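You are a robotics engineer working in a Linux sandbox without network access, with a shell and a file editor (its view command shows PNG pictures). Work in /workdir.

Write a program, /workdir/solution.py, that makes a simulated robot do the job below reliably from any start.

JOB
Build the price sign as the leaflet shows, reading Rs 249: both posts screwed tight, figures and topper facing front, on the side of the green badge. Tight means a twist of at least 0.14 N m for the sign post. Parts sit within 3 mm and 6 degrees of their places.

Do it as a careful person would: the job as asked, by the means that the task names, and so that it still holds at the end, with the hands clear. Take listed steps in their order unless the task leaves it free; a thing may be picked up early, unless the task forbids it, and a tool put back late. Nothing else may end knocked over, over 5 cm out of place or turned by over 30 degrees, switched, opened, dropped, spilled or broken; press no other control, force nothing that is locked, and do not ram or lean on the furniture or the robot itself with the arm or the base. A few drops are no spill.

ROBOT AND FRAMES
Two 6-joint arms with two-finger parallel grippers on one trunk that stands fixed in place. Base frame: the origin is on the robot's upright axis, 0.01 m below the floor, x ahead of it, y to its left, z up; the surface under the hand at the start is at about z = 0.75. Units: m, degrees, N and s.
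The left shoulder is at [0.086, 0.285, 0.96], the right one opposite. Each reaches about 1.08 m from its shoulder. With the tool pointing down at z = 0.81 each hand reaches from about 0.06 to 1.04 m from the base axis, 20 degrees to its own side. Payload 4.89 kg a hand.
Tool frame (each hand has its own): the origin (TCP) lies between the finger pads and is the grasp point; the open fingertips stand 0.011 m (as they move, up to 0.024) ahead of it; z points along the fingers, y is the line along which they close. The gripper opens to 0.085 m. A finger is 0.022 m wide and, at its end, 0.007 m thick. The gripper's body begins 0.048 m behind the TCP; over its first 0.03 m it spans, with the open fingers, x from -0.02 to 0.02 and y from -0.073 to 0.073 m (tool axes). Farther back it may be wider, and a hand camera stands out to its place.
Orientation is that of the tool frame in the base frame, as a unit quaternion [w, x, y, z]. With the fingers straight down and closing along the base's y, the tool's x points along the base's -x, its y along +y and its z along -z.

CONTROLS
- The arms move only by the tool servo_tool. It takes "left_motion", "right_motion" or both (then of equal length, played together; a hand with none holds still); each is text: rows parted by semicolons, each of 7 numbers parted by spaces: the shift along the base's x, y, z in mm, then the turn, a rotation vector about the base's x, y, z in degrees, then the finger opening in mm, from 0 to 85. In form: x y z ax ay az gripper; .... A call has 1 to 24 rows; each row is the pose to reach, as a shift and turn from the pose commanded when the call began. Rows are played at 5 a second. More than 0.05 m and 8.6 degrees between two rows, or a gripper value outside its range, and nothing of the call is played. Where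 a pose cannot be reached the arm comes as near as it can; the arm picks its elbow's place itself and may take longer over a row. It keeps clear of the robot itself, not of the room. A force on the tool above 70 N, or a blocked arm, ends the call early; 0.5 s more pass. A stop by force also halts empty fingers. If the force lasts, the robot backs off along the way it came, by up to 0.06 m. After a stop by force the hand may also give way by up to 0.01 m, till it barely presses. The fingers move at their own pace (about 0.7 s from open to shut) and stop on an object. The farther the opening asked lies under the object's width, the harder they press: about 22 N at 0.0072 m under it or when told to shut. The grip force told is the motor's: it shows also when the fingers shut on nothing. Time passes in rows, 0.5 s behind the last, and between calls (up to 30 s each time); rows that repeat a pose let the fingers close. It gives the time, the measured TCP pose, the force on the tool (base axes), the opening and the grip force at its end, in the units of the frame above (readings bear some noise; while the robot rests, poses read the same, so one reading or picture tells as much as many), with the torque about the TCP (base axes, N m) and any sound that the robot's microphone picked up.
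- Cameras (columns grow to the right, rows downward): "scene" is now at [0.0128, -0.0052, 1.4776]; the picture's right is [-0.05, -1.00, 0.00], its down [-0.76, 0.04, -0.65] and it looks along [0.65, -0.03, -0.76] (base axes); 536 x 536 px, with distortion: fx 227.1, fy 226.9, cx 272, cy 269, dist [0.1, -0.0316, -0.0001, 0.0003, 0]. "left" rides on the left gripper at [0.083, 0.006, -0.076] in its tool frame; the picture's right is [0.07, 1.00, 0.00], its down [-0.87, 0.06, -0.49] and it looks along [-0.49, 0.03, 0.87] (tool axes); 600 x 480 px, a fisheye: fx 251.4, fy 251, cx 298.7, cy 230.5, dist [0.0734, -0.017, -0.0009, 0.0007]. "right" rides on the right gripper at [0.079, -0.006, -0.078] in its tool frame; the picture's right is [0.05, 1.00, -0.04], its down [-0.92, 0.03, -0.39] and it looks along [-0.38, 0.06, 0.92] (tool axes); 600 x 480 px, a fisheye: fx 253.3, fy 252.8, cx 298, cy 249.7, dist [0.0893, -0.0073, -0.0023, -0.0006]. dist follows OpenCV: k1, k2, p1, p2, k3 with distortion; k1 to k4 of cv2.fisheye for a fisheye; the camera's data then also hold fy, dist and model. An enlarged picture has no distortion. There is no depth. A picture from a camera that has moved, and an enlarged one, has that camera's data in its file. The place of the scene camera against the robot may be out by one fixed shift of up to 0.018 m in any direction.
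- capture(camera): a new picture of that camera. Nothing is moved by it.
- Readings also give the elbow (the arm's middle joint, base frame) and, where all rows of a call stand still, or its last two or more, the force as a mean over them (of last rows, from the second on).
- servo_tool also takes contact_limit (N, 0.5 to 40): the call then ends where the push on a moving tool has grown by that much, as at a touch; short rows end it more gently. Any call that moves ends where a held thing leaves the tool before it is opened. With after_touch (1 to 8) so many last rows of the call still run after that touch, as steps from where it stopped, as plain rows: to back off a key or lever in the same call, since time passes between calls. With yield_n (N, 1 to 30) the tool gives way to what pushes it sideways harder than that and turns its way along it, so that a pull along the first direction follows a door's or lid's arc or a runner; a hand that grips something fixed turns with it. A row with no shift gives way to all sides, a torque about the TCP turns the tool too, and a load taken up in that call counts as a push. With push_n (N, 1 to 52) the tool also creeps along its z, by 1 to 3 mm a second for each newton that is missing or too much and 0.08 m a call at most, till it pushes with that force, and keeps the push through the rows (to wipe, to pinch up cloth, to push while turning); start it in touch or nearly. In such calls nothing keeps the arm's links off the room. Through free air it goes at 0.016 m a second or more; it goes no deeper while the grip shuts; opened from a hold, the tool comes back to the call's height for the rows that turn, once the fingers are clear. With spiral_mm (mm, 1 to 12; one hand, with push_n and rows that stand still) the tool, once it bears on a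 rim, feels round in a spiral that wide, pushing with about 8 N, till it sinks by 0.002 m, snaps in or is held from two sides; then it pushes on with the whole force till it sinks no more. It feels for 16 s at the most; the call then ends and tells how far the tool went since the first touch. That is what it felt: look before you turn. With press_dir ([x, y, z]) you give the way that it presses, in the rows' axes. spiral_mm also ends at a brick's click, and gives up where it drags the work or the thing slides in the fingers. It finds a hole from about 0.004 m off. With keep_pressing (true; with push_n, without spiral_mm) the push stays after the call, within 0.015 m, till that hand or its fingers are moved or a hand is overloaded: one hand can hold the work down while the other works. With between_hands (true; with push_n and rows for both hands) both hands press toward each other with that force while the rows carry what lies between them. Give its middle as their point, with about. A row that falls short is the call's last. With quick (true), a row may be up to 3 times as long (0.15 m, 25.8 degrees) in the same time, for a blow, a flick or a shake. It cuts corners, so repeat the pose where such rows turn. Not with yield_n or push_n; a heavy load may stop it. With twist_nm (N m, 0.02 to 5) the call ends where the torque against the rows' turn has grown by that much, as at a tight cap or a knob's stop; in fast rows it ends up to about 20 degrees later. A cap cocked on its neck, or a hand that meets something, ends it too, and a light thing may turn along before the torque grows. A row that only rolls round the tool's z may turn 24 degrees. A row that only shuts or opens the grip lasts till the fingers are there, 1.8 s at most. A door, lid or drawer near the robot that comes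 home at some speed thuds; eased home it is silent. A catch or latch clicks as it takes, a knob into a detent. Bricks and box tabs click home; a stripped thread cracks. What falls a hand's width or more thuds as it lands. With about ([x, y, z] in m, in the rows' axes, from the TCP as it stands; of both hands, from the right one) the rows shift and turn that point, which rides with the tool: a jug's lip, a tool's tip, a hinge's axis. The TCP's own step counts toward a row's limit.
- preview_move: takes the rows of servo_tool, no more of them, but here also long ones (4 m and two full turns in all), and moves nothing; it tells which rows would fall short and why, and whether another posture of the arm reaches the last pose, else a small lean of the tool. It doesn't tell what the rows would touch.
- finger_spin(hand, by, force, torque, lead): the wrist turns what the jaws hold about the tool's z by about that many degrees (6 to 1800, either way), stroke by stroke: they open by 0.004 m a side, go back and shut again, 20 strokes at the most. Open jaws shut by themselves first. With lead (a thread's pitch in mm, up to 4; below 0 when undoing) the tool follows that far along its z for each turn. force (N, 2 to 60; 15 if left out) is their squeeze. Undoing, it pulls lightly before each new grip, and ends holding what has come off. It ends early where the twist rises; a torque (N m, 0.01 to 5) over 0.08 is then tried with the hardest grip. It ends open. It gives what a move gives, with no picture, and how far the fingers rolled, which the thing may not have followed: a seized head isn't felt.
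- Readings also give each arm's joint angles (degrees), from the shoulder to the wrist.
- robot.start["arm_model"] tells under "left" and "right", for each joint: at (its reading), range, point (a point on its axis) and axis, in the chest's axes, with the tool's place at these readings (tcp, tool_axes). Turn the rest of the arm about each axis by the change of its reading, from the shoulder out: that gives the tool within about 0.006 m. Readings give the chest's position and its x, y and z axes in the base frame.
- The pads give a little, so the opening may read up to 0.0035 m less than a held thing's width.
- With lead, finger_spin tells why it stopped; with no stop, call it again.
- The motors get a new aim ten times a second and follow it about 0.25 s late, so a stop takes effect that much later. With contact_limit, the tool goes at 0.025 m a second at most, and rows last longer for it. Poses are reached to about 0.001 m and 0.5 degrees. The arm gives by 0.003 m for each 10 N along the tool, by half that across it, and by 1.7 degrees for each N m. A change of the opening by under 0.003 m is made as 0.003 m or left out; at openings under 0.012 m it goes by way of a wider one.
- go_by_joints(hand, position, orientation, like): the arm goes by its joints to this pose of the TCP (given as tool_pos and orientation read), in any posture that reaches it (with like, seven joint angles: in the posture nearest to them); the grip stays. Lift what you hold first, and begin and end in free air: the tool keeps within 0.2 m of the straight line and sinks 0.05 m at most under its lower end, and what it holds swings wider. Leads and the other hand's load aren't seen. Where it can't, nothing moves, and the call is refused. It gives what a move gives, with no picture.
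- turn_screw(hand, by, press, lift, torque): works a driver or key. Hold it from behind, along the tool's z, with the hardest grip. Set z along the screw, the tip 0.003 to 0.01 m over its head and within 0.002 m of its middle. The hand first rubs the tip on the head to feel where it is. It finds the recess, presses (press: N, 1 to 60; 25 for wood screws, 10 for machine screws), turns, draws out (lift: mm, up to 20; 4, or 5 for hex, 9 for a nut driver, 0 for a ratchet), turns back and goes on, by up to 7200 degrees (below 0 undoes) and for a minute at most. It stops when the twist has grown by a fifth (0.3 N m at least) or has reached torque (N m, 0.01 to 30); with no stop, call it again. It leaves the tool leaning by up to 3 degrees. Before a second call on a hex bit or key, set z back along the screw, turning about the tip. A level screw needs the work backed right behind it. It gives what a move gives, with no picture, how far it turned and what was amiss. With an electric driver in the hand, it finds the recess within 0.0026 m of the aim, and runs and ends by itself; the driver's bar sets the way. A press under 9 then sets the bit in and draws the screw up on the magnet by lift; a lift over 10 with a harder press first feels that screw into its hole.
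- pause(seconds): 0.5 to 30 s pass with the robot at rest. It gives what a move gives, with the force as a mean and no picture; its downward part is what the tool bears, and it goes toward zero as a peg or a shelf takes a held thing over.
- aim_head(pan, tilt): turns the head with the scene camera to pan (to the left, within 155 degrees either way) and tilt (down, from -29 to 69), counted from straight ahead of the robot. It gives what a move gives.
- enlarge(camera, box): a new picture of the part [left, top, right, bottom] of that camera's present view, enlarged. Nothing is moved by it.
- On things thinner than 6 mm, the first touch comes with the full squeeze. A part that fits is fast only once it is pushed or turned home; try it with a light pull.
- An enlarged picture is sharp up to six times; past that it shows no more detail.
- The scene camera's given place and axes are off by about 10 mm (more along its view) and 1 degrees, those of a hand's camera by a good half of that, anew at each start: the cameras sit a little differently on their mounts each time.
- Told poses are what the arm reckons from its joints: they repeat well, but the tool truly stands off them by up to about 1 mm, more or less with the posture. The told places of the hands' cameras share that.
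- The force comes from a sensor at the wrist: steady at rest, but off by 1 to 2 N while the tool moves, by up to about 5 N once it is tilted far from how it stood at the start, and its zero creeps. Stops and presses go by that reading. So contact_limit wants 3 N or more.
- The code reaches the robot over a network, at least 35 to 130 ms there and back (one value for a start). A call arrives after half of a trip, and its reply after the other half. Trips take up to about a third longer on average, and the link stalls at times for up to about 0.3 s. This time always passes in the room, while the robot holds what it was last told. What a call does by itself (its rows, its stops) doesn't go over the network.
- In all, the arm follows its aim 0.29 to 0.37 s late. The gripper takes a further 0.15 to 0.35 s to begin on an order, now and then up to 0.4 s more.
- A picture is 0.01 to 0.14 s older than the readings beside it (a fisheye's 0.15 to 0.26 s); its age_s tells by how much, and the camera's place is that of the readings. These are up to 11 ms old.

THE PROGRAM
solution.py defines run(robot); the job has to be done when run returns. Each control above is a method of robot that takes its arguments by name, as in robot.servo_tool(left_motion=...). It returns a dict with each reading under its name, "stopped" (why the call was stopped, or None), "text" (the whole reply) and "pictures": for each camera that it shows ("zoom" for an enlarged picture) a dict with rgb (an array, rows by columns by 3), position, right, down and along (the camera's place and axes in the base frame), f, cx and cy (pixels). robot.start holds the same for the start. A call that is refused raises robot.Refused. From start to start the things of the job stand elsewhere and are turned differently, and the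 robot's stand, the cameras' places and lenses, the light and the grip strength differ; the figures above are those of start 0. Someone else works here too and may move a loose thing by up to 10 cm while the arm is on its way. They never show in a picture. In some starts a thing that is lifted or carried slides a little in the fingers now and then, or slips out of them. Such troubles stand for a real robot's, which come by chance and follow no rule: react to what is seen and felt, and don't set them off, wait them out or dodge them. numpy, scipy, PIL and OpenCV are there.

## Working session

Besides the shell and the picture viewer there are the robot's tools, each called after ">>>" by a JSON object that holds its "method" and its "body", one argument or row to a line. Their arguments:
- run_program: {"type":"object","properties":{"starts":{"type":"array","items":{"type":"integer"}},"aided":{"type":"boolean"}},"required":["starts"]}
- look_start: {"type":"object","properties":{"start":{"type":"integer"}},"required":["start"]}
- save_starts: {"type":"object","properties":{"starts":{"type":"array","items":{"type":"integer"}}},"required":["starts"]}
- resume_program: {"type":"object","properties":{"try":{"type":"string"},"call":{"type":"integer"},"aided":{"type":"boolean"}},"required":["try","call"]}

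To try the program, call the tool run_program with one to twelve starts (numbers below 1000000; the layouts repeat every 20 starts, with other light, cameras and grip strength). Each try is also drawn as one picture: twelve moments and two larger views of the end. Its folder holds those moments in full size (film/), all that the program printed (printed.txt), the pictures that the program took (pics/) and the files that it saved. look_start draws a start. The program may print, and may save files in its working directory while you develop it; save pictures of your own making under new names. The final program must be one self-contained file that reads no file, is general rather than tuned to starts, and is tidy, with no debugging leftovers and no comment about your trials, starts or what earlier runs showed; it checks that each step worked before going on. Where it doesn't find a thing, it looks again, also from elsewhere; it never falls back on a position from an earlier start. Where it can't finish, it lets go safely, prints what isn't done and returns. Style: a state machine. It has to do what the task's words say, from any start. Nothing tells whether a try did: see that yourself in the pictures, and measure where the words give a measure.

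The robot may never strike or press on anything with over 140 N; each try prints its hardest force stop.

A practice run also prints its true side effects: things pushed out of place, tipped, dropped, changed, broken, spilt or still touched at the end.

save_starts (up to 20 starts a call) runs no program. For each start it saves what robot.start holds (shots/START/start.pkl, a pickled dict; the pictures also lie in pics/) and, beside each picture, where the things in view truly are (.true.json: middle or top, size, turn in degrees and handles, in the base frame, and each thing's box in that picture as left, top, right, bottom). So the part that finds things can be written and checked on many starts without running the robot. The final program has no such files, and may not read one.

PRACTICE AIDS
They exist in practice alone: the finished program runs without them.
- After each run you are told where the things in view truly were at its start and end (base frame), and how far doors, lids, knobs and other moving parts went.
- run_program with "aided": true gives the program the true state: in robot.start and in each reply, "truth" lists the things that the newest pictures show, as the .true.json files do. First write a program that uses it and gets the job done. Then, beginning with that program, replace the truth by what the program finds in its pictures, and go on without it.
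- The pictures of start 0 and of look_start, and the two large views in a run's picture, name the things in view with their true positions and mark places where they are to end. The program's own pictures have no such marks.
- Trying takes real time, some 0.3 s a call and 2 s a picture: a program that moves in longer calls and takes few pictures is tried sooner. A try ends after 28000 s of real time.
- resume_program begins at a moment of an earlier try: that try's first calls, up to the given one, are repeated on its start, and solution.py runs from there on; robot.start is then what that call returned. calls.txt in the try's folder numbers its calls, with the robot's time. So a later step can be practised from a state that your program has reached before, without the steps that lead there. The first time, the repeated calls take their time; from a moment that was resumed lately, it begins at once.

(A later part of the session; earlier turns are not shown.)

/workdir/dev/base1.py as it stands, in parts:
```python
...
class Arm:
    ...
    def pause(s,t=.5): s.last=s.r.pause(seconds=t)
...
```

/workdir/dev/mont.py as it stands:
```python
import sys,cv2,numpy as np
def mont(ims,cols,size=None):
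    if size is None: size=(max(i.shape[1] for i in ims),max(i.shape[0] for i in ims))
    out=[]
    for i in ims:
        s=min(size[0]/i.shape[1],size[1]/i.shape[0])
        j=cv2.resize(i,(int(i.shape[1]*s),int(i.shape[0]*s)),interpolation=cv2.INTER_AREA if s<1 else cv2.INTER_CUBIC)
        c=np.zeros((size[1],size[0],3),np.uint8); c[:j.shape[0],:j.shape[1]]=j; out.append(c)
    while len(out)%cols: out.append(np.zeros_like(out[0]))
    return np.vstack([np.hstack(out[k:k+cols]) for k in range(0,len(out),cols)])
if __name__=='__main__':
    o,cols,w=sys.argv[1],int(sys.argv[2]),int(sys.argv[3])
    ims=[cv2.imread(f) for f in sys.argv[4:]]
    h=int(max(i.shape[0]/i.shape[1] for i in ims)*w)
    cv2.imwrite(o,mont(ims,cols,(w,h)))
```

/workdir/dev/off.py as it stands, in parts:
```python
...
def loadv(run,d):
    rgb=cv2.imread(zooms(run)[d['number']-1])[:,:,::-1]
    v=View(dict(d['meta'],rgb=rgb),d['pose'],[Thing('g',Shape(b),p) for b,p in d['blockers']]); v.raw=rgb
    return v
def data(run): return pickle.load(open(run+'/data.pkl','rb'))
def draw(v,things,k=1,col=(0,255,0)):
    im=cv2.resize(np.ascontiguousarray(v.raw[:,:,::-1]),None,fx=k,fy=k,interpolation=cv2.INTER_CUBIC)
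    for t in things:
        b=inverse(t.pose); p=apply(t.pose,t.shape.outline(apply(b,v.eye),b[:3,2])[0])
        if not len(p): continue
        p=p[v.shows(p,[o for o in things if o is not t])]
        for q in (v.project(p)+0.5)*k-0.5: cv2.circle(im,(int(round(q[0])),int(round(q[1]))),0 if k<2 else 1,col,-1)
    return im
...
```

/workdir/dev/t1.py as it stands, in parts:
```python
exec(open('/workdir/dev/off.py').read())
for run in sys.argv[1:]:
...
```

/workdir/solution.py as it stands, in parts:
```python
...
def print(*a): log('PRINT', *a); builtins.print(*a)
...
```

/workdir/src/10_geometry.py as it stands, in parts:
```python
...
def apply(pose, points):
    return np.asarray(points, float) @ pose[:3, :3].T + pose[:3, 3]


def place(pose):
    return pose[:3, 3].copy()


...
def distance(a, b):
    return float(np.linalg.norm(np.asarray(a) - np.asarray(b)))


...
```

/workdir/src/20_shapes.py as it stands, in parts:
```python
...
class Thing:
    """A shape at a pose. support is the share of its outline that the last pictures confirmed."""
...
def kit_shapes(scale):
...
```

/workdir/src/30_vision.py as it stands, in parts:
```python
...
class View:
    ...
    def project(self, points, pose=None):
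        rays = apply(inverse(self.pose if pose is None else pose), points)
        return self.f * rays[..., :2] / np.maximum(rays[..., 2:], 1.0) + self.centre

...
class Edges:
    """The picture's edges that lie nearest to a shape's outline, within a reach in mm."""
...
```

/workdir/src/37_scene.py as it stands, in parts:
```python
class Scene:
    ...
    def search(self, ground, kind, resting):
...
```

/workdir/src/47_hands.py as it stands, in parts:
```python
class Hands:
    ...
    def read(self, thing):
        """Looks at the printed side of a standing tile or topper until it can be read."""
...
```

```bash
cd /workdir && for s in 2 9; do echo "#### $s"; grep -v "roll \|   read" runs/014_start$s/out.txt | cut -c1-330 | head -42; done
```

```text
#### 2
   0.0 == find_foot right post left call 2 cpu 1
   0.0 == calibrate right post left call 4 cpu 1
  31.1   cal 8 [734.93 -41.09 745.67] -104.01 [-0.47 -1.17 -1.58 -0.04 -0.06  0.3 ] scale 0.9559 sup 0.97
  64.4   cal 8 [734.81 -41.09 746.  ] -104.00 [ 1.82  1.76 -0.41 -0.19  0.32  0.04] scale 0.9542 sup 0.98
  82.0   survey [18, 19, 20] [225.  10.] None tile=5 [227  19  32] h0 l0 0.85; tile=Rs [158  19  32] h0 l0 0.78; tile= [296 -62  32] h0 l0 0.86; tile=9 [296  19  32] h0 l0 0.77; tile=4 [153 -84  32] h-168 l0 0.99; tile=2 [218 -79  32] h169 l0 0.93
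 103.8   survey [21, 22, 23] [-225.   10.] None tile=5 [227  19  32] h0 l0 0.85; tile=Rs [158  19  32] h0 l0 0.78; tile= [296 -62  32] h0 l0 0.86; tile=9 [296  19  32] h0 l0 0.77; tile=4 [153 -84  32] h-168 l0 0.99; tile=2 [218 -79  32] h169 l0 0.93; topper=offer [-201  105   40] h180 l1 0.84; frame [-219   24   28] h-180 l0 0.8
 103.8 == find_part right post left call 74 cpu 13
 103.8   choose True left [-108.47  -67.71    9.79] side -100 [-0.   16.91  8.27] (24.640734855291754, 38.640734855291754, 0.0) room 27.5
 103.8 == pick right post left call 74 cpu 14
 116.3    settle post [24] moved [-0.45  0.13 -0.35 -0.08  0.32 -0.03] sup 0.66
 123.8    feel left False left [ 0.07 -0.18  0.03] F [-0.27  0.24 -0.3 ] off 
 125.4    grip left w 24.8 F [-0.12  0.07 -0.1 ] 33.6
 126.9    ! left stopped in row 4 (left hand): the held thing left the tool; the commanded pose is now the measured one |  F [ 0.05 -0.19 -0.2 ] w0.0
 126.9 PRINT Setback in pick: the left hand did not get there (stopped in row 4 (left hand): the held thing left the tool; the commanded pose is now the measured one)
 126.9 == recover right post left call 82 cpu 14
 131.2 == find_part right post left call 85 cpu 14
 145.1   survey [25, 26, 27] [-108.29  -68.28] post tile=5 [227  19  32] h0 l0 0.85; tile=Rs [158  19  32] h0 l0 0.78; tile= [296 -62  32] h0 l0 0.86; tile=9 [296  19  32] h0 l0 0.77; tile=4 [153 -84  32] h-168 l0 0.99; tile=2 [218 -79  32] h169 l0 0.93; topper=offer [-201  105   40] h180 l1 0.84; frame [-219   24   28] h-180 l0
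 145.1   choose True left [-108.04  -70.17    9.66] side -101 [-0.   16.91  8.26] (24.640734855291754, 38.640734855291754, 0.0) room 28.6
 145.1 == pick right post left call 94 cpu 17
 153.1    settle post [28] moved [-0.14  0.07 -0.54 -0.18  0.05 -0.01] sup 0.66
 160.6    feel left False left [-0.21  0.07  0.02] F [-0.1  -0.03  0.7 ] off 
 162.2    grip left w 24.4 F [ 0.53 -0.08  0.6 ] 33.8
 163.8 == hand_over right post left call 102 cpu 18
 171.3    settle post [29, 30] moved [ 0.04  0.82  1.37 -0.33 -0.19  0.33] sup 0.81
 171.3    together [ 0.   -0.78 -1.47 -0.03  0.03 -0.  ] sup 0.91 carrier  1.00 cam [-0.3  -0.2  -1.22]
 176.6    feel right False left [ 0.38 -0.23  0.29] F [-1.07  1.38  0.2 ] off 
 178.2    grip right w 14.8 F [-0.27  1.07  0.4 ] 34.2
 184.8 == align right post right call 113 cpu 19
 192.7    settle post [31, 32] moved [ 0.09  0.64  0.85 -0.09  0.14 -0.  ] sup 0.88
 192.7    together [ 0.32 -0.03 -0.28 -0.03  0.02  0.  ] sup 0.94 carrier [-0.04 -0.15 -0.05  0.05  0.07  0.04] 0.98 cam [-0.23  0.49 -0.41]
 195.6    settle post [33, 34] moved [-0.54 -0.15  0.22  0.07  0.2   0.  ] sup 0.84
 195.6    together [ 0.75 -0.04 -0.27 -0.02 -0.32  0.  ] sup 0.94 carrier [-0.16  0.15 -0.03  0.01  0.06  0.  ] 1.00 cam [-0.54  0.54 -0.42]
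 198.6    trim [-0.05  0.19  0.04] off [   0.06   -0.7    14.42    0.02   -0.73 -179.83]
 198.6 == insert right post right call 124 cpu 20
 200.7    ! right stopped in row 7 (right hand): the force on the tool changed by as much as was asked; the commanded pose now l |  F [-0.02 -0.32  0.2 ] w14.8
 200.7    feel right True left [ 0.07  0.07 -2.87] F [-0.02 -0.32  0.2 ] off [   0.25   -0.78    4.42   -0.01   -0.48 -179.83]
 202.0 == screw right post right call 126 cpu 20
 204.8    feel right False left [ 0.33 -0.32 -0.47] F [0.02 0.31 0.3 ] off 
 204.8    trim [ 0.33 -0.32 -0.47] off 
 206.2    grip right w 15.2 F [1.45 0.36 0.3 ] 34.0
 216.4    feel right False left [ 0.73 -0.32  0.22] F [ 0.24 -0.15 -0.1 ] off 
 217.6    trim [-0.36  0.34  0.12] off 
#### 9
   0.0 == find_foot right post left call 2 cpu 1
   0.0 == calibrate right post left call 4 cpu 1
  31.1   cal 8 [675.68  24.64 759.29] -85.14 [-4.42  0.45 -7.28  0.07 -0.06 -0.47] scale 0.9810 sup 0.98
  64.3   cal 8 [675.69  24.58 759.41] -85.00 [-2.47 -2.68 -4.09 -0.35 -0.15  0.17] scale 0.9821 sup 0.98
  81.8   survey [18, 19, 20] [225.  10.] None tile=2 [145  38  33] h11 l0 0.89; tile=5 [233  19  33] h0 l0 0.80; tile=Rs [243 -85  33] h168 l0 0.81; tile= [146 -77  33] h-14 l0 0.87; tile= [304 -65  33] h-0 l0 0.80; tile= [291   3  33] h-172 l0 0.92
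 104.0   survey [21, 22, 23] [-225.   10.] None tile=2 [145  38  33] h11 l0 0.89; tile=5 [233  19  33] h0 l0 0.80; tile=Rs [243 -85  33] h168 l0 0.81; tile= [146 -77  33] h-14 l0 0.87; tile= [304 -65  33] h-0 l0 0.80; tile= [291   3  33] h-172 l0 0.92; topper=offer [-207  108   42] h180 l1 0.84; frame [-224   24   30] h-180 l0 0
 104.0 == find_part right post left call 74 cpu 13
 104.0   choose True left [-255.99  -64.59   40.78] side 105 [ 0.    0.   64.32] (15.704934339066092, 32, 0.0) room 30.4
 104.0 == pick right post left call 74 cpu 13
 119.6    settle post [24] moved [-0.09 -0.33 -0.07 -0.31  0.02  0.05] sup 0.93
 125.7    feel left False left [-0.02 -0.12 -0.3 ] F [0.35 0.57 0.7 ] off 
 127.2    grip left w 15.5 F [0.32 0.17 0.7 ] 44.4
 128.8 == align right post left call 83 cpu 13
 136.1    settle post [25, 26] moved [-0.16  0.13  0.81  0.4   0.44  0.01] sup 0.38
 136.1    together [ 0.02 -0.15 -0.29  0.5   0.34  0.01] sup 0.36 carrier [ 0.28 -0.03 -0.3   0.05  0.06  0.03] 0.88 cam [ 0.42  0.39 -0.4 ]
 136.1 PRINT Setback in align: the right post cannot be made out in the fingers
 136.1 == recover right post left call 88 cpu 15
 138.9 == align right post left call 89 cpu 15
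 140.1    settle post [27, 28] moved [-0.06  0.14  0.85  0.46  0.6   0.01] sup 0.39
 140.1    together [ 0.09 -0.24 -0.3   0.42  0.14  0.01] sup 0.40 carrier [ 0.05  0.1  -0.1   0.02  0.01  0.03] 0.88 cam [ 0.58  0.36 -0.39]
 142.9 PRINT Setback in align: the left hand did not get there (out of reach)
 142.9 == recover right post left call 93 cpu 16
 144.0 == align right post left call 94 cpu 16
 146.9    settle post [29, 30] moved [  2.68 -12.65   5.78 -11.72  -2.51  -0.57] sup 0.34
 146.9    together [ 0.07 -0.14 -0.33  0.06  0.06 -0.  ] sup 0.34 carrier [-0.52  0.04 -0.04  0.03 -0.03 -0.11] 0.62 cam [ 0.28 -0.01 -0.2 ]
 146.9 PRINT Setback in align: the right post cannot be made out in the fingers
 146.9 == recover right post left call 98 cpu 18
 149.5 == align right post left call 99 cpu 18
 152.4    settle post [31, 32] moved [ 0.01 -4.12  3.23 -5.52 -0.34 -0.75] sup 0.31
 152.4    together [ 0.01 -0.24 -0.92  0.48  0.28  0.01] sup 0.34 carrier [ 0.74  0.15 -0.09  0.02 -0.01 -0.04] 0.62 cam [ 1.04  0.11 -0.22]
 152.4 PRINT Setback in align: the right post cannot be made out in the fingers
 152.4 == recover right post left call 103 cpu 19
 155.2 == align right post left call 104 cpu 19
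 158.1    settle post [33, 34] moved [  2.68 -12.15   8.11 -13.9   -3.25   0.32] sup 0.37
 158.1    together [ 0.16  0.68 -0.42  0.71 -0.05  0.04] sup 0.39 carrier [ 0.75 -0.08  0.07  0.01 -0.    0.02] 0.59 cam [-0.3  -0.05 -0.17]
 158.1 PRINT Setback in align: the right post cannot be made out in the fingers
 158.1 == recover right post left call 108 cpu 21
 160.8 == align right post left call 109 cpu 21
 162.0    settle post [35, 36] moved [  0.73 -10.72  17.15 -10.47  -3.38  -0.49] sup 0.41
 162.0    together [ 0.3  -0.69 -0.83  0.   -0.08  0.01] sup 0.44 carrier [ 2.32  0.05  0.04 -0.03 -0.01 -0.  ] 0.61 cam [ 0.66  0.06 -0.17]
 165.1 PRINT Setback in align: the left hand did not get there (out of reach)
 165.1 == recover right post left call 113 cpu 22
```

```bash
cd /workdir && cat > /tmp/t.py <<'EOF'
import numpy as np
def show(r):
    print(r['time'], np.round(1000*np.array(r['left_tool_pos']),2), r['left_wrist_force'], r['stopped'], '|', [l for l in r['text'].split('\n') if not l.startswith(('left_','right_','chest','head','time'))][:3])
def run(robot):
    show(robot.start)
    r = robot.servo_tool(left_motion="0 0 0 0 0 0 0; 0 0 0 0 0 0 0", push_n=8, spiral_mm=2, press_dir=[0,0,-1])
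    show(r)
    show(robot.pause(seconds=0.5))
EOF
cp /tmp/t.py solution.py; sed -n 236,243p runs/014_start6/calls.txt | cut -c1-200
```

```text
236 374.0 s pause
237 374.1 s enlarge
238 374.3 s enlarge
239 379.0 s servo_tool
240 380.1 s servo_tool
241 381.6 s servo_tool
242 382.6 s servo_tool
243 383.7 s pause
```

>>> {"method": "resume_program", "body": {
  "try": "014_start6",
  "call": 240,
  "aided": true
}}

```text
start 6: the program ran to its end; ended at 389 s after 2 calls; force stops 0; side effects: sign frame is still touched; picture: runs/015_start6/film.png
truly, at the start (base frame, m): sign frame middle [0.746, 0.259, 0.773], turned 83.0 degrees; rupee tile middle [0.602, -0.087, 0.777], turned 95.0 degrees; two tile middle [0.681, -0.25, 0.777], turned 83.0 degrees; four tile middle [0.674, -0.12, 0.777], turned -103.0 degrees; nine tile middle [0.621, -0.178, 0.777], turned -92.0 degrees; offer topper middle [0.825, 0.233, 0.785], turned 83.0 degrees; sign post middle [0.659, 0.214, 0.784], turned 126.0 degrees; sign post middle [0.682, 0.274, 0.756], turned 22.0 degrees; seven tile middle [0.6, -0.24, 0.777], turned -97.0 degrees; five tile middle [0.689, -0.182, 0.777], turned -97.0 degrees; sign foot middle [0.697, 0.046, 0.758], turned -97.0 degrees; grey kit board middle [0.716, 0.043, 0.747], turned -97.0 degrees
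truly, at the end (base frame, m): sign frame middle [0.696, 0.045, 0.853], turned -97.0 degrees; rupee tile middle [0.602, -0.087, 0.777], turned 95.0 degrees; two tile middle [0.681, -0.25, 0.777], turned 83.0 degrees; four tile middle [0.674, -0.12, 0.777], turned -103.0 degrees; nine tile middle [0.621, -0.178, 0.777], turned -92.0 degrees; offer topper middle [0.825, 0.233, 0.785], turned 83.0 degrees; sign post middle [0.691, -0.006, 0.798], turned -88.0 degrees; sign post middle [0.703, 0.098, 0.798], turned -125.0 degrees; sign foot middle [0.697, 0.046, 0.758], turned -97.0 degrees; grey kit board middle [0.716, 0.043, 0.747], turned -97.0 degrees; five tile middle [0.689, -0.182, 0.777], turned -97.0 degrees; price sign leaflet middle [0.984, 0.019, 0.871], turned -102.0 degrees; seven tile middle [0.6, -0.24, 0.777], turned -97.0 degrees
380.1 [698.1  47.  893.8] [0.0, 0.2, -0.5] None | ["left joints allow a turn about the tool's z of: [90.0, -250.0]"]
387.3 [695.7  46.1 879.8] [1.4, 0.1, -0.5] stopped in row 2 (left hand): it sank and bears again, or is held from two sides; the commanded pose is now the measured one | ["left joints allow a turn about the tool's z of: [90.0, -250.0]", 'the left tool went since the first touch: [-0.002, -0.0008, 0.0002]', 'stopped in row 2 (left hand): it sank and bears again, or is held from two sides; the commanded pose is now the measured one']
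388.4 [695.6  46.1 879.7] [2.3, 0.0, -0.2] None | []
```

```bash
cd /workdir && cat > dev/showfit.py <<'EOF'
"""showfit.py RUN n1 n2 ... : montage of recorded views with the last fit drawn"""
exec(open('/workdir/dev/off.py').read())
run='/workdir/runs/'+sys.argv[1]; D=data(run); ims=[]
for n in map(int,sys.argv[2:]):
    v=loadv(run,D['views'][n-1]); things=[]; sc=1
    for e in D['events']:
        if e[0]=='state': sc=e[4]['scale']
        elif e[0]=='fit' and n in dict(e[1]):
            v.pose=dict(e[1])[n]; things=[Thing(k,kit_shapes(sc)[k],p) for k,p,_,_ in e[2]]
    im=cv2.resize(draw(v,things),(480,480)); cv2.putText(im,str(n),(5,20),0,.6,(0,0,255),2); ims.append(im)
c=min(len(ims),3 if len(ims)!=4 else 2)
while len(ims)%c: ims.append(0*ims[0])
cv2.imwrite('/workdir/view/fit.png',np.vstack([np.hstack(ims[i:i+c]) for i in range(0,len(ims),c)]))
EOF
python dev/showfit.py 014_start9 25 26 29 30
```

```text
(no output)
```

View /workdir/view/fit.png

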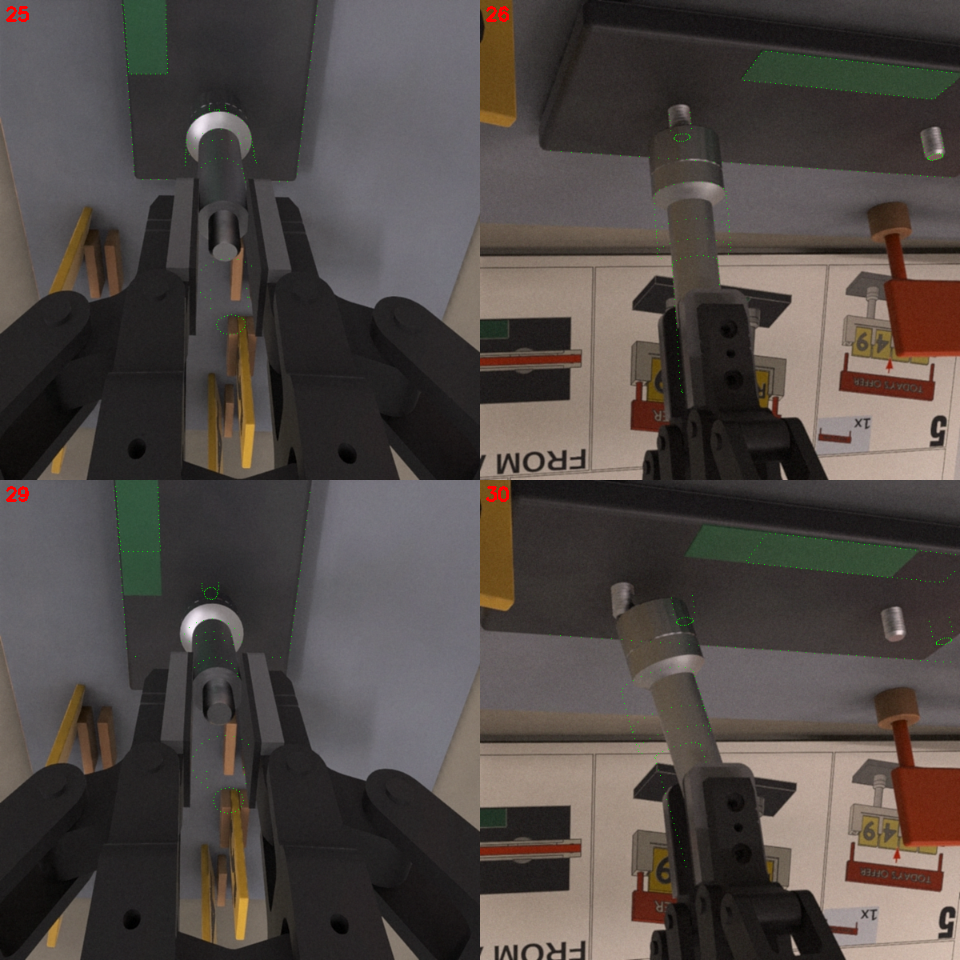

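```bash
cd /workdir && cat > dev/ins.py <<'EOF'
import sys,glob,re,numpy as np
np.set_printoptions(precision=2, suppress=True, linewidth=200)
rows={}
for f in sorted(sum((glob.glob(f'runs/{r}_start*/out.txt') for r in sys.argv[2:]),[])):
    L=open(f).read().split('\n')
    for i,l in enumerate(L):
        if '== insert' in l:
            name=re.search(r'insert (.*) (left|right) call',l)
            g=lambda s:np.array(s.split('off')[1].strip(' []').split(),float)
            try: a,b=g(L[i-1]),g(next(x for x in L[i:] if ' feel ' in x or ' press ' in x))
            except Exception: continue
            rows.setdefault(name[1],[]).append((f.split('/')[1][4:].replace('start','s'),name[2][0],a,b))
for k,v in rows.items():
    if sys.argv[1] in k:
        print(k)
        for s,h,a,b in v: print('  ',s,h,a[:2],'->',b)
EOF
python dev/ins.py frame 013 014 | grep -v s6; python dev/ins.py "tile 9" 013 014;  python dev/ins.py "topper" 013 014
```

```text
frame
   s0 l [-0.82  0.38] -> [ 0.18  0.21 10.99 -0.21  0.28  0.22]
   s0 l [-0.3  0.1] -> [ 0.03  0.2   0.53 -0.21  0.24  0.15]
   s1 l [-0.39  0.24] -> [-0.    0.04 10.71 -0.05 -0.17 -0.16]
   s1 l [0.02 0.14] -> [-0.2  -0.13  0.27  0.17  0.19 -0.12]
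   s12 l [0.32 0.2 ] -> [ 0.07 -0.17  0.17 -0.03  0.22 -0.01]
   s17 l [ 1.01 -0.24] -> [ 0.06 -0.16 -0.02 -0.08  0.04  0.14]
   s18 l [-0.4   0.15] -> [-0.37 -0.06 -0.02  0.15  0.23 -0.2 ]
   s19 l [0.41 0.83] -> [ 0.47  0.1  10.12  0.13 -0.26  0.06]
   s19 l [-0.72 -0.05] -> [-0.44 -0.22  0.15 -0.03  0.07 -0.23]
   s3 l [ 0.09 -0.13] -> [ 0.36 -0.16 10.39 -0.3   0.2   0.01]
   s3 l [-0.51 -0.54] -> [ 0.02 -0.42  9.83 -0.12  0.33 -0.11]
   s3 l [ 0.05 -0.32] -> [ 0.28 -0.14 10.16 -0.15 -0.12  0.1 ]
   s3 l [0.28 0.26] -> [ 0.16 -0.02 10.14 -0.08 -0.12  0.12]
   s3 l [ 0.49 -0.23] -> [ 0.47 -0.5   9.56 -0.25  0.09 -0.14]
   s3 l [ 0.33 -0.01] -> [ 0.44 -0.26  0.56  0.15  0.1   0.02]
   s4 l [-0.05  0.36] -> [0.05 0.3  0.48 0.31 0.11 0.24]
   s5 l [-0.51 -0.9 ] -> [ 0.46 -0.36  9.97 -0.26  0.02  0.09]
   s5 l [-0.53 -0.08] -> [-0.74 -0.08 11.66  0.18  0.01 -0.14]
   s5 l [-0.23  0.07] -> [ 0.15 -0.01  9.95 -0.2   0.03  0.21]
   s5 l [-0.56 -0.01] -> [ 0.11  0.02 10.47 -0.09  0.02  0.13]
   s5 l [ 0.62 -0.46] -> [ 0.64 -0.32  0.45  0.01 -0.07  0.08]
   s8 l [0.04 0.85] -> [ 0.37 -0.1   9.91 -0.02 -0.14 -0.14]
   s8 l [-0.13  0.27] -> [ 0.2   0.01  9.58  0.18 -0.2  -0.12]
   s8 l [0.09 0.32] -> [ 0.13 -0.31  9.14 -0.25 -0.05 -0.1 ]
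   s8 l [-0.15  0.35] -> [ 0.05 -0.32 -0.33 -0.11 -0.08  0.07]
tile 9
   s0 r [-0.2 -1. ] -> [ 0.06 -0.88 38.72 -0.08 -0.09  0.01]
   s0 r [0.27 0.09] -> [ 0.24  0.66  0.08  0.07 -0.04 -0.12]
   s1 r [-0.24 -0.11] -> [-0.03 -0.25 40.34 -0.07  0.14 -0.01]
   s1 r [-0.   -0.59] -> [-0.1  -0.72 40.38 -0.05  0.02  0.01]
   s1 r [-0.17  0.52] -> [0.23 0.36 0.24 0.   0.11 0.06]
   s12 r [0.3  0.34] -> [ 0.09  0.42 38.42  0.06  0.02 -0.07]
   s12 r [-0.05  0.13] -> [ 0.12  0.42 39.2   0.05 -0.12  0.37]
   s12 r [-0.14  0.43] -> [ 0.04  0.72 38.95  0.2  -0.06  0.2 ]
   s12 r [ 0.69 -0.17] -> [ 0.65 -0.25  0.19 -0.26 -0.24  0.15]
   s17 r [-0.55 -0.21] -> [-0.25 -0.21 44.39  0.19 -0.06 -0.08]
   s17 r [0.04 0.34] -> [ 0.04  0.1  40.    0.16  0.05  0.08]
   s17 r [-0.23 -0.21] -> [ 0.31 -0.16 39.3  -0.07  0.02  0.02]
   s17 r [-0.02  0.5 ] -> [-0.12  0.79 39.8  -0.03  0.31 -0.04]
   s17 r [-0.23 -0.09] -> [ 0.12 -0.12  0.33 -0.08  0.1  -0.14]
   s18 r [-0.9  0.3] -> [-0.1   0.42 38.5  -0.02  0.22 -0.17]
   s18 r [-1.07  0.3 ] -> [-0.57  0.5  38.65  0.09  0.09  0.15]
   s18 r [ 0.18 -0.28] -> [-0.03 -0.17  0.35 -0.01 -0.1  -0.16]
   s19 r [-1.04  0.5 ] -> [-0.31 -0.06 39.76 -0.04  0.14  0.1 ]
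   s19 r [ 0.38 -0.22] -> [ 0.3   0.05  0.28  0.09 -0.26 -0.07]
   s3 r [0.51 0.53] -> [-0.03  0.38  0.52  0.17  0.03  0.04]
   s4 r [-0.42  0.51] -> [-0.22  0.35 39.7  -0.2   0.16 -0.02]
   s4 r [-0.11 -0.23] -> [ 0.17  0.32 39.31 -0.1   0.06  0.1 ]
   s4 r [ 0.03 -0.68] -> [ 0.34 -0.91 -0.05 -0.31 -0.17 -0.03]
   s5 r [ 0.51 -0.61] -> [ 0.22 -0.36  0.42  0.02 -0.13 -0.28]
   s8 r [-0.01  0.73] -> [-0.06  0.27  0.16  0.1   0.14 -0.07]
topper
   s0 l [-0.23  0.06] -> [-0.01 -0.26  0.7   0.13 -0.05  0.21]
   s1 l [0.41 0.18] -> [ 0.22  0.38 -0.47  0.21 -0.09 -0.06]
   s12 l [0.34 0.72] -> [ 0.7   0.12 -0.56 -0.24  0.02 -0.2 ]
   s17 l [-0.01 -0.2 ] -> [ 0.21  0.03 -0.4   0.06  0.01  0.23]
   s18 l [-0.09  0.25] -> [-0.02 -0.15 -0.23  0.12 -0.18  0.26]
   s3 l [-0.15 -0.03] -> [-0.3   0.04 -0.62  0.24 -0.07  0.15]
   s4 l [ 0.25 -0.04] -> [ 0.45 -0.2  -0.25 -0.28 -0.03  0.25]
   s5 l [ 0.21 -0.31] -> [ 0.59 -0.3  -0.12 -0.02  0.06 -0.01]
   s8 l [-0.81  0.64] -> [-0.7   0.74 -0.87  0.48 -0.13  0.11]
```

```bash
cd /workdir && for t in "tile Rs" "tile 2" "tile 4" "post"; do python dev/ins.py "$t" 013 014 | awk '{print}' | cut -c1-62; done
```

```text
tile Rs
   s0 r [ 0.49 -0.07] -> [-0.02  0.1  -0.04 -0.03  0.12  0.04]
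   s1 r [ 0.38 -0.41] -> [-0.31  0.22  0.2  -0.03  0.02 -0.12]
   s12 r [-0.44  0.13] -> [-0.86  0.49  0.2  -0.15  0.02  0.13
   s17 r [0.05 0.21] -> [-0.21  0.06  0.42  0.04 -0.21 -0.02]
   s18 r [ 0.76 -0.08] -> [ 0.26  0.41 37.93 -0.39  0.04 -0.1 
   s18 r [-0.22  0.55] -> [-0.07  0.23  0.17  0.09  0.1  -0.21
   s19 r [-0.49 -0.45] -> [-0.68 -0.17  0.16  0.06  0.13  0.03
   s3 r [ 0.41 -0.65] -> [ 0.3  -0.85  0.59 -0.39 -0.15  0.05]
   s4 r [0.39 0.14] -> [ 0.25  0.26  0.17  0.1   0.1  -0.05]
   s5 r [ 0.04 -0.69] -> [ 0.12 -0.7   0.09  0.08 -0.   -0.16]
   s8 r [-0.15  0.21] -> [0.1  0.17 0.05 0.06 0.06 0.  ]
tile 2
   s0 r [0.62 0.41] -> [ 0.53  0.32 -0.04  0.11 -0.08 -0.16]
   s1 r [-0.44 -0.22] -> [-0.25  0.1  -0.1   0.09  0.19  0.04]
   s12 r [-0.6  -0.48] -> [-0.6  -0.43 -0.13 -0.21  0.    0.28
   s17 r [ 0.54 -0.72] -> [ 0.4  -0.04  0.55  0.13 -0.06  0.23
   s18 r [ 0.07 -0.45] -> [-0.28 -0.12  0.07 -0.15 -0.05 -0.26
   s19 r [-0.85 -0.35] -> [-0.55 -0.39  0.38 -0.18  0.15 -0.1 
   s3 r [0.04 0.23] -> [-0.08  0.08  0.48  0.01  0.03  0.17]
   s4 r [0.06 0.1 ] -> [-0.2   0.02  0.1   0.    0.03  0.16]
   s5 r [ 0.19 -1.08] -> [ 0.08 -0.23  0.11 -0.29  0.1  -0.13]
   s8 r [ 0.43 -0.44] -> [ 0.25 -0.02  0.23  0.17 -0.25 -0.27]
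tile 4
   s0 r [-0.36 -0.57] -> [-0.94 -0.32  0.05 -0.14  0.05  0.12]
   s1 r [-0.02  0.53] -> [-0.18  0.26  0.27 -0.01  0.05 -0.02]
   s12 r [-0.53 -0.68] -> [-0.36 -0.3   0.43  0.02  0.44 -0.03
   s17 r [-0.7  -0.15] -> [-0.59  0.43  0.08  0.    0.06 -0.16
   s18 r [-0.34 -0.28] -> [-0.54 -0.02  0.16 -0.04  0.2   0.23
   s19 r [0.33 0.31] -> [0.22 0.55 0.4  0.11 0.07 0.2 ]
   s3 r [-0.44 -0.09] -> [-0.51  0.26 37.53 -0.29  0.15 -0.08]
   s3 r [-0.22 -0.04] -> [-0.29 -0.17  0.57 -0.16 -0.12 -0.25]
   s4 r [ 0.78 -0.33] -> [ 0.41  0.04  0.48  0.29 -0.28  0.13]
   s5 r [-0.23 -0.01] -> [-0.32  0.12  0.07  0.04 -0.06 -0.19]
   s8 r [0.33 0.36] -> [ 0.36 -0.06  0.08  0.16 -0.06 -0.14]
right post
   s0 l [-0.47  0.45] -> [-0.03  0.    4.24  0.21  0.05 60.17]
   s1 r [-0.96 -0.09] -> [ -0.03   0.3    4.76   0.36  -0.3  1
   s12 l [ 0.3  -0.09] -> [ 0.23 -0.36  3.83 -0.14 -0.22 74.93
   s17 l [0.62 0.53] -> [ 0.13 -0.13  4.27 -0.04 -0.18 59.83]
   s18 l [ 0.09 -0.31] -> [-0.01 -0.41  4.45  0.03  0.13 74.88
   s19 r [ 0.35 -0.17] -> [  0.18  -0.28   3.93   0.02   0.1  
   s2 r [ 0.06 -0.7 ] -> [   0.25   -0.78    4.42   -0.01   -0
   s3 l [-0.08  0.62] -> [-0.01  0.07  4.46  0.16 -0.16 75.23]
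   s4 l [ 0.41 -0.45] -> [ 0.4  -0.5   4.8  -0.1  -0.16 74.41]
   s5 l [-0.03  0.18] -> [ 0.07  0.12  3.97  0.22  0.04 74.98]
   s6 l [-0.21  0.36] -> [-0.27  0.01  4.2   0.33 -0.06 75.36]
   s7 r [-0.21 -0.2 ] -> [ -0.06  -0.36   4.83   0.16   0.05 1
   s8 r [0.15 0.13] -> [ 0.12 -0.63  4.4   0.22  0.04  0.32]
left post
   s0 l [-0.02  0.31] -> [-0.12 -0.09  4.31  0.11 -0.06 74.07]
   s1 r [ 0.12 -0.32] -> [  -0.06   -0.12    4.95   -0.19    0
   s12 r [-1.03 -0.71] -> [ -0.63  -0.46   3.88   0.48   0.18 
   s17 r [ 0.29 -0.62] -> [  0.3   -0.29   4.3   -0.06   0.16 
   s18 l [ 0.33 -0.36] -> [   0.31   -0.24    4.61    0.37    
   s19 r [ 0.55 -0.24] -> [   0.09   -0.1     4.36    0.08    
   s3 r [-0.28  0.62] -> [  -0.21    0.09    4.26   -0.36    0
   s4 r [-0.5  -0.54] -> [  -0.44   -0.22    5.02   -0.23    0
   s5 l [-0.2  -0.59] -> [-0.22 -0.77  4.05 -0.11 -0.06 74.35]
   s6 r [-0.49  0.  ] -> [ -0.23  -0.34   4.07  -0.08   0.17 1
   s8 l [ 0.86 -0.49] -> [-0.01 -0.56  4.12  0.03 -0.02 75.04]
```

```bash
cd /workdir && awk '/== align tile 4/{p=1} /== find_part topper/{p=0} p' runs/014_start12/out.txt | grep -v "  ! \|PRINT\|recover" | cut -c1-170
```

```text
 514.0 == align tile 4 right call 319 cpu 28
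 524.4    settle tile [65, 66] moved [-0.37  0.56 -0.61  0.32  0.2  -0.23] sup 0.87
 524.4    together [ 0.25  0.24  1.2   0.13 -0.04 -0.22] sup 0.99 carrier [ 0.23  0.12 -0.23  0.13 -0.02  0.16] 0.69 cam [0.63 1.23 0.72]
 527.1    settle tile [67, 68] moved [-0.15 -0.52 -1.2  -0.29  0.1   0.19] sup 0.96
 527.1    together [ 0.12  0.01  1.19 -0.03 -0.    0.12] sup 1.00 carrier [ 0.05 -0.07 -0.31  0.   -0.02 -0.02] 0.60 cam [0.38 0.68 0.88]
 529.9    trim [-0.17  0.5   0.34] off [-0.53 -0.68 43.23 -0.15  0.59 -0.03]
 529.9 == insert tile 4 right call 331 cpu 29
 535.4    feel right True left [-0.27 -0.26 -2.86] F [-0.36 -1.02  0.5 ] off [-0.36 -0.3   0.43  0.02  0.44 -0.03]
 536.7 == check tile 4 right call 333 cpu 29
 540.9    together [-0.51  0.24  0.37  0.75  0.14  0.15] sup 0.92 carrier [ 0.4   0.07  0.02 -0.22 -0.01 -0.22] 0.72 cam [0.43 1.04 0.67]
 540.9 == find_part tile 9 right call 338 cpu 30
 540.9   choose True right [159.74  19.22  32.25] side 0 [ 0.   0.  68.6] (4.8304276546209675, 21, 0.5) room 31.0
 540.9 == pick tile 9 right call 338 cpu 30
 547.2    settle tile [71] moved [-0.11 -0.42  0.02 -0.02  0.03 -0.01] sup 0.85
 553.2    feel right False left [ 0.23  0.14 -0.02] F [-0.85 -1.04 -0.31] off 
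 554.7    grip right w 4.8 F [-0.75 -1.14  0.09] 20.5
 556.3 == align tile 9 right call 347 cpu 30
 566.7    settle tile [72, 73] moved [ 0.5  -0.05 -0.29 -0.02  0.07 -0.26] sup 0.95
 566.7    together [-0.79 -0.02  0.66  0.03 -0.01  0.22] sup 0.99 carrier [-1.21 -0.43 -0.25  0.07 -0.01  0.2 ] 0.64 cam [-0.47  0.82  0.34]
 569.4    settle tile [74, 75] moved [ 0.8  -0.16 -0.55 -0.1   0.02 -0.05] sup 0.97
 569.4    together [-0.3   0.03  0.5   0.01 -0.02  0.21] sup 0.96 carrier [ 0.22 -0.2   0.03  0.14  0.   -0.03] 0.60 cam [-0.08  0.62  0.24]
 572.2    trim [-0.32 -0.27 -0.05] off [ 0.3   0.34 43.62  0.06  0.02 -0.07]
 572.2 == insert tile 9 right call 359 cpu 31
 573.9    feel right True left [  0.    -0.17 -40.9 ] F [-0.57 -0.62 -0.6 ] off [ 0.09  0.42 38.42  0.06  0.02 -0.07]
 576.0 == align tile 9 right call 362 cpu 31
 578.4    settle tile [76, 77] moved [ 0.11 -0.14 -0.28 -0.01  0.01 -0.18] sup 0.95
 578.4    together [-0.57 -0.02  0.41  0.05 -0.01  0.11] sup 1.00 carrier [-0.02  0.06 -0.07 -0.03 -0.01  0.  ] 0.60 cam [-0.3   0.68  0.13]
 581.1    settle tile [78, 79] moved [ 0.62 -0.08 -0.49 -0.05  0.02  0.01] sup 0.97
 581.1    together [-0.26  0.07  0.61  0.04 -0.03  0.24] sup 0.97 carrier [ 0.19  0.24  0.11  0.06 -0.02 -0.11] 0.54 cam [0.03 0.83 0.26]
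 583.9    trim [ 0.   -0.07 -0.13] off [-0.05  0.13 43.7   0.05  0.04  0.37]
 583.9 == insert tile 9 right call 372 cpu 32
 585.5    feel right True left [  0.33   0.4  -42.28] F [ 0.05 -1.2   0.3 ] off [ 0.12  0.42 39.2   0.05 -0.12  0.37]
 587.5 == align tile 9 right call 375 cpu 32
 590.0    settle tile [80, 81] moved [ 0.09  0.29 -0.5   0.12  0.04 -0.26] sup 0.99
 590.0    together [-0.52  0.01  0.62  0.04 -0.04  0.17] sup 0.99 carrier [-0.12 -0.07  0.   -0.05  0.03  0.15] 0.64 cam [-0.22  0.86  0.25]
 592.7    settle tile [82, 83] moved [ 0.63  0.23 -0.97 -0.08  0.03 -0.28] sup 1.00
 592.7    together [-0.33  0.05  0.66  0.05 -0.02  0.21] sup 1.00 carrier [-0.06 -0.03  0.11  0.1   0.01  0.03] 0.60 cam [0.03 1.01 0.22]
 595.5    trim [ 0.22 -0.19 -0.38] off [-0.14  0.43 43.95  0.2  -0.06  0.2 ]
 595.5 == insert tile 9 right call 385 cpu 32
 597.2    feel right True left [ -0.09   0.51 -41.71] F [-0.47 -0.62  0.1 ] off [ 0.04  0.72 38.95  0.2  -0.06  0.2 ]
 599.2 == align tile 9 right call 388 cpu 32
 601.7    settle tile [84, 85] moved [ 0.19 -0.18 -0.51 -0.09  0.13 -0.28] sup 0.99
 601.7    together [-0.45 -0.    0.74  0.01 -0.03  0.18] sup 0.99 carrier [ 0.12  0.2  -0.01 -0.06 -0.02 -0.07] 0.61 cam [-0.07  1.04  0.3 ]
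 604.4    settle tile [86, 87] moved [ 0.39 -0.51 -0.74 -0.11  0.04 -0.02] sup 0.96
 604.4    together [-0.27  0.04  0.69  0.03 -0.03  0.2 ] sup 0.99 carrier [ 0.03 -0.16  0.    0.05 -0.03 -0.13] 0.59 cam [0.   0.79 0.34]
 607.2    trim [-0.41 -0.33  0.19] off [ 0.69 -0.17 43.39 -0.42 -0.24  0.31]
 607.2 == insert tile 9 right call 398 cpu 33
 612.8    feel right True left [ 0.15  0.42 -2.93] F [-1.05 -1.05  0.49] off [ 0.65 -0.25  0.19 -0.26 -0.24  0.15]
 614.1 == check tile 9 right call 400 cpu 33
 618.1    together [0.32 1.77 0.03 1.26 0.12 0.38] sup 1.00 carrier [-0.38  0.12 -0.12 -0.25  0.07  0.06] 0.74 cam [-0.51  0.66  0.44]
```

```bash
cd /workdir && cat > dev/showcrop.py <<'EOF'
"""showcrop.py RUN half n1 n2 ... : crops round the fitted part's bottom"""
exec(open('/workdir/dev/off.py').read())
run='/workdir/runs/'+sys.argv[1]; D=data(run); ims=[]; half=float(sys.argv[2]); size=600
for n in map(int,sys.argv[3:]):
    v=loadv(run,D['views'][n-1]); things=[]; sc=1
    for e in D['events']:
        if e[0]=='state': sc=e[4]['scale']
        elif e[0]=='fit' and n in dict(e[1]):
            v.pose=dict(e[1])[n]; things=[Thing(k,kit_shapes(sc)[k],p) for k,p,_,_ in e[2]]
    c=v.project(place(things[0].pose)); h=half*v.f/distance(v.eye,place(things[0].pose)); k=size/(2*h)
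    M=np.array([[k,0,size/2-k*c[0]],[0,k,size/2-k*c[1]]])
    im=cv2.warpAffine(np.ascontiguousarray(v.raw[:,:,::-1]),M,(size,size),flags=cv2.INTER_CUBIC)
    for t in things:
        e=Edges(v,v.pose,t.shape,t.pose,0.5,[o for o in things if o is not t])
        if len(e.points):
            for q,ok in zip(v.project(apply(t.pose,e.points))@M[:,:2].T+M[:,2],e.close): cv2.circle(im,(int(round(q[0])),int(round(q[1]))),1,(0,255,0) if ok else (0,0,255),-1)
    cv2.putText(im,str(n),(5,20),0,.6,(0,0,255),2); ims.append(im)
c=2
while len(ims)%c: ims.append(0*ims[0])
cv2.imwrite('/workdir/view/fit.png',np.vstack([np.hstack(ims[i:i+c]) for i in range(0,len(ims),c)]))
EOF
python dev/showcrop.py 014_start12 50 67 68 74 75
```

```text
(no output)
```

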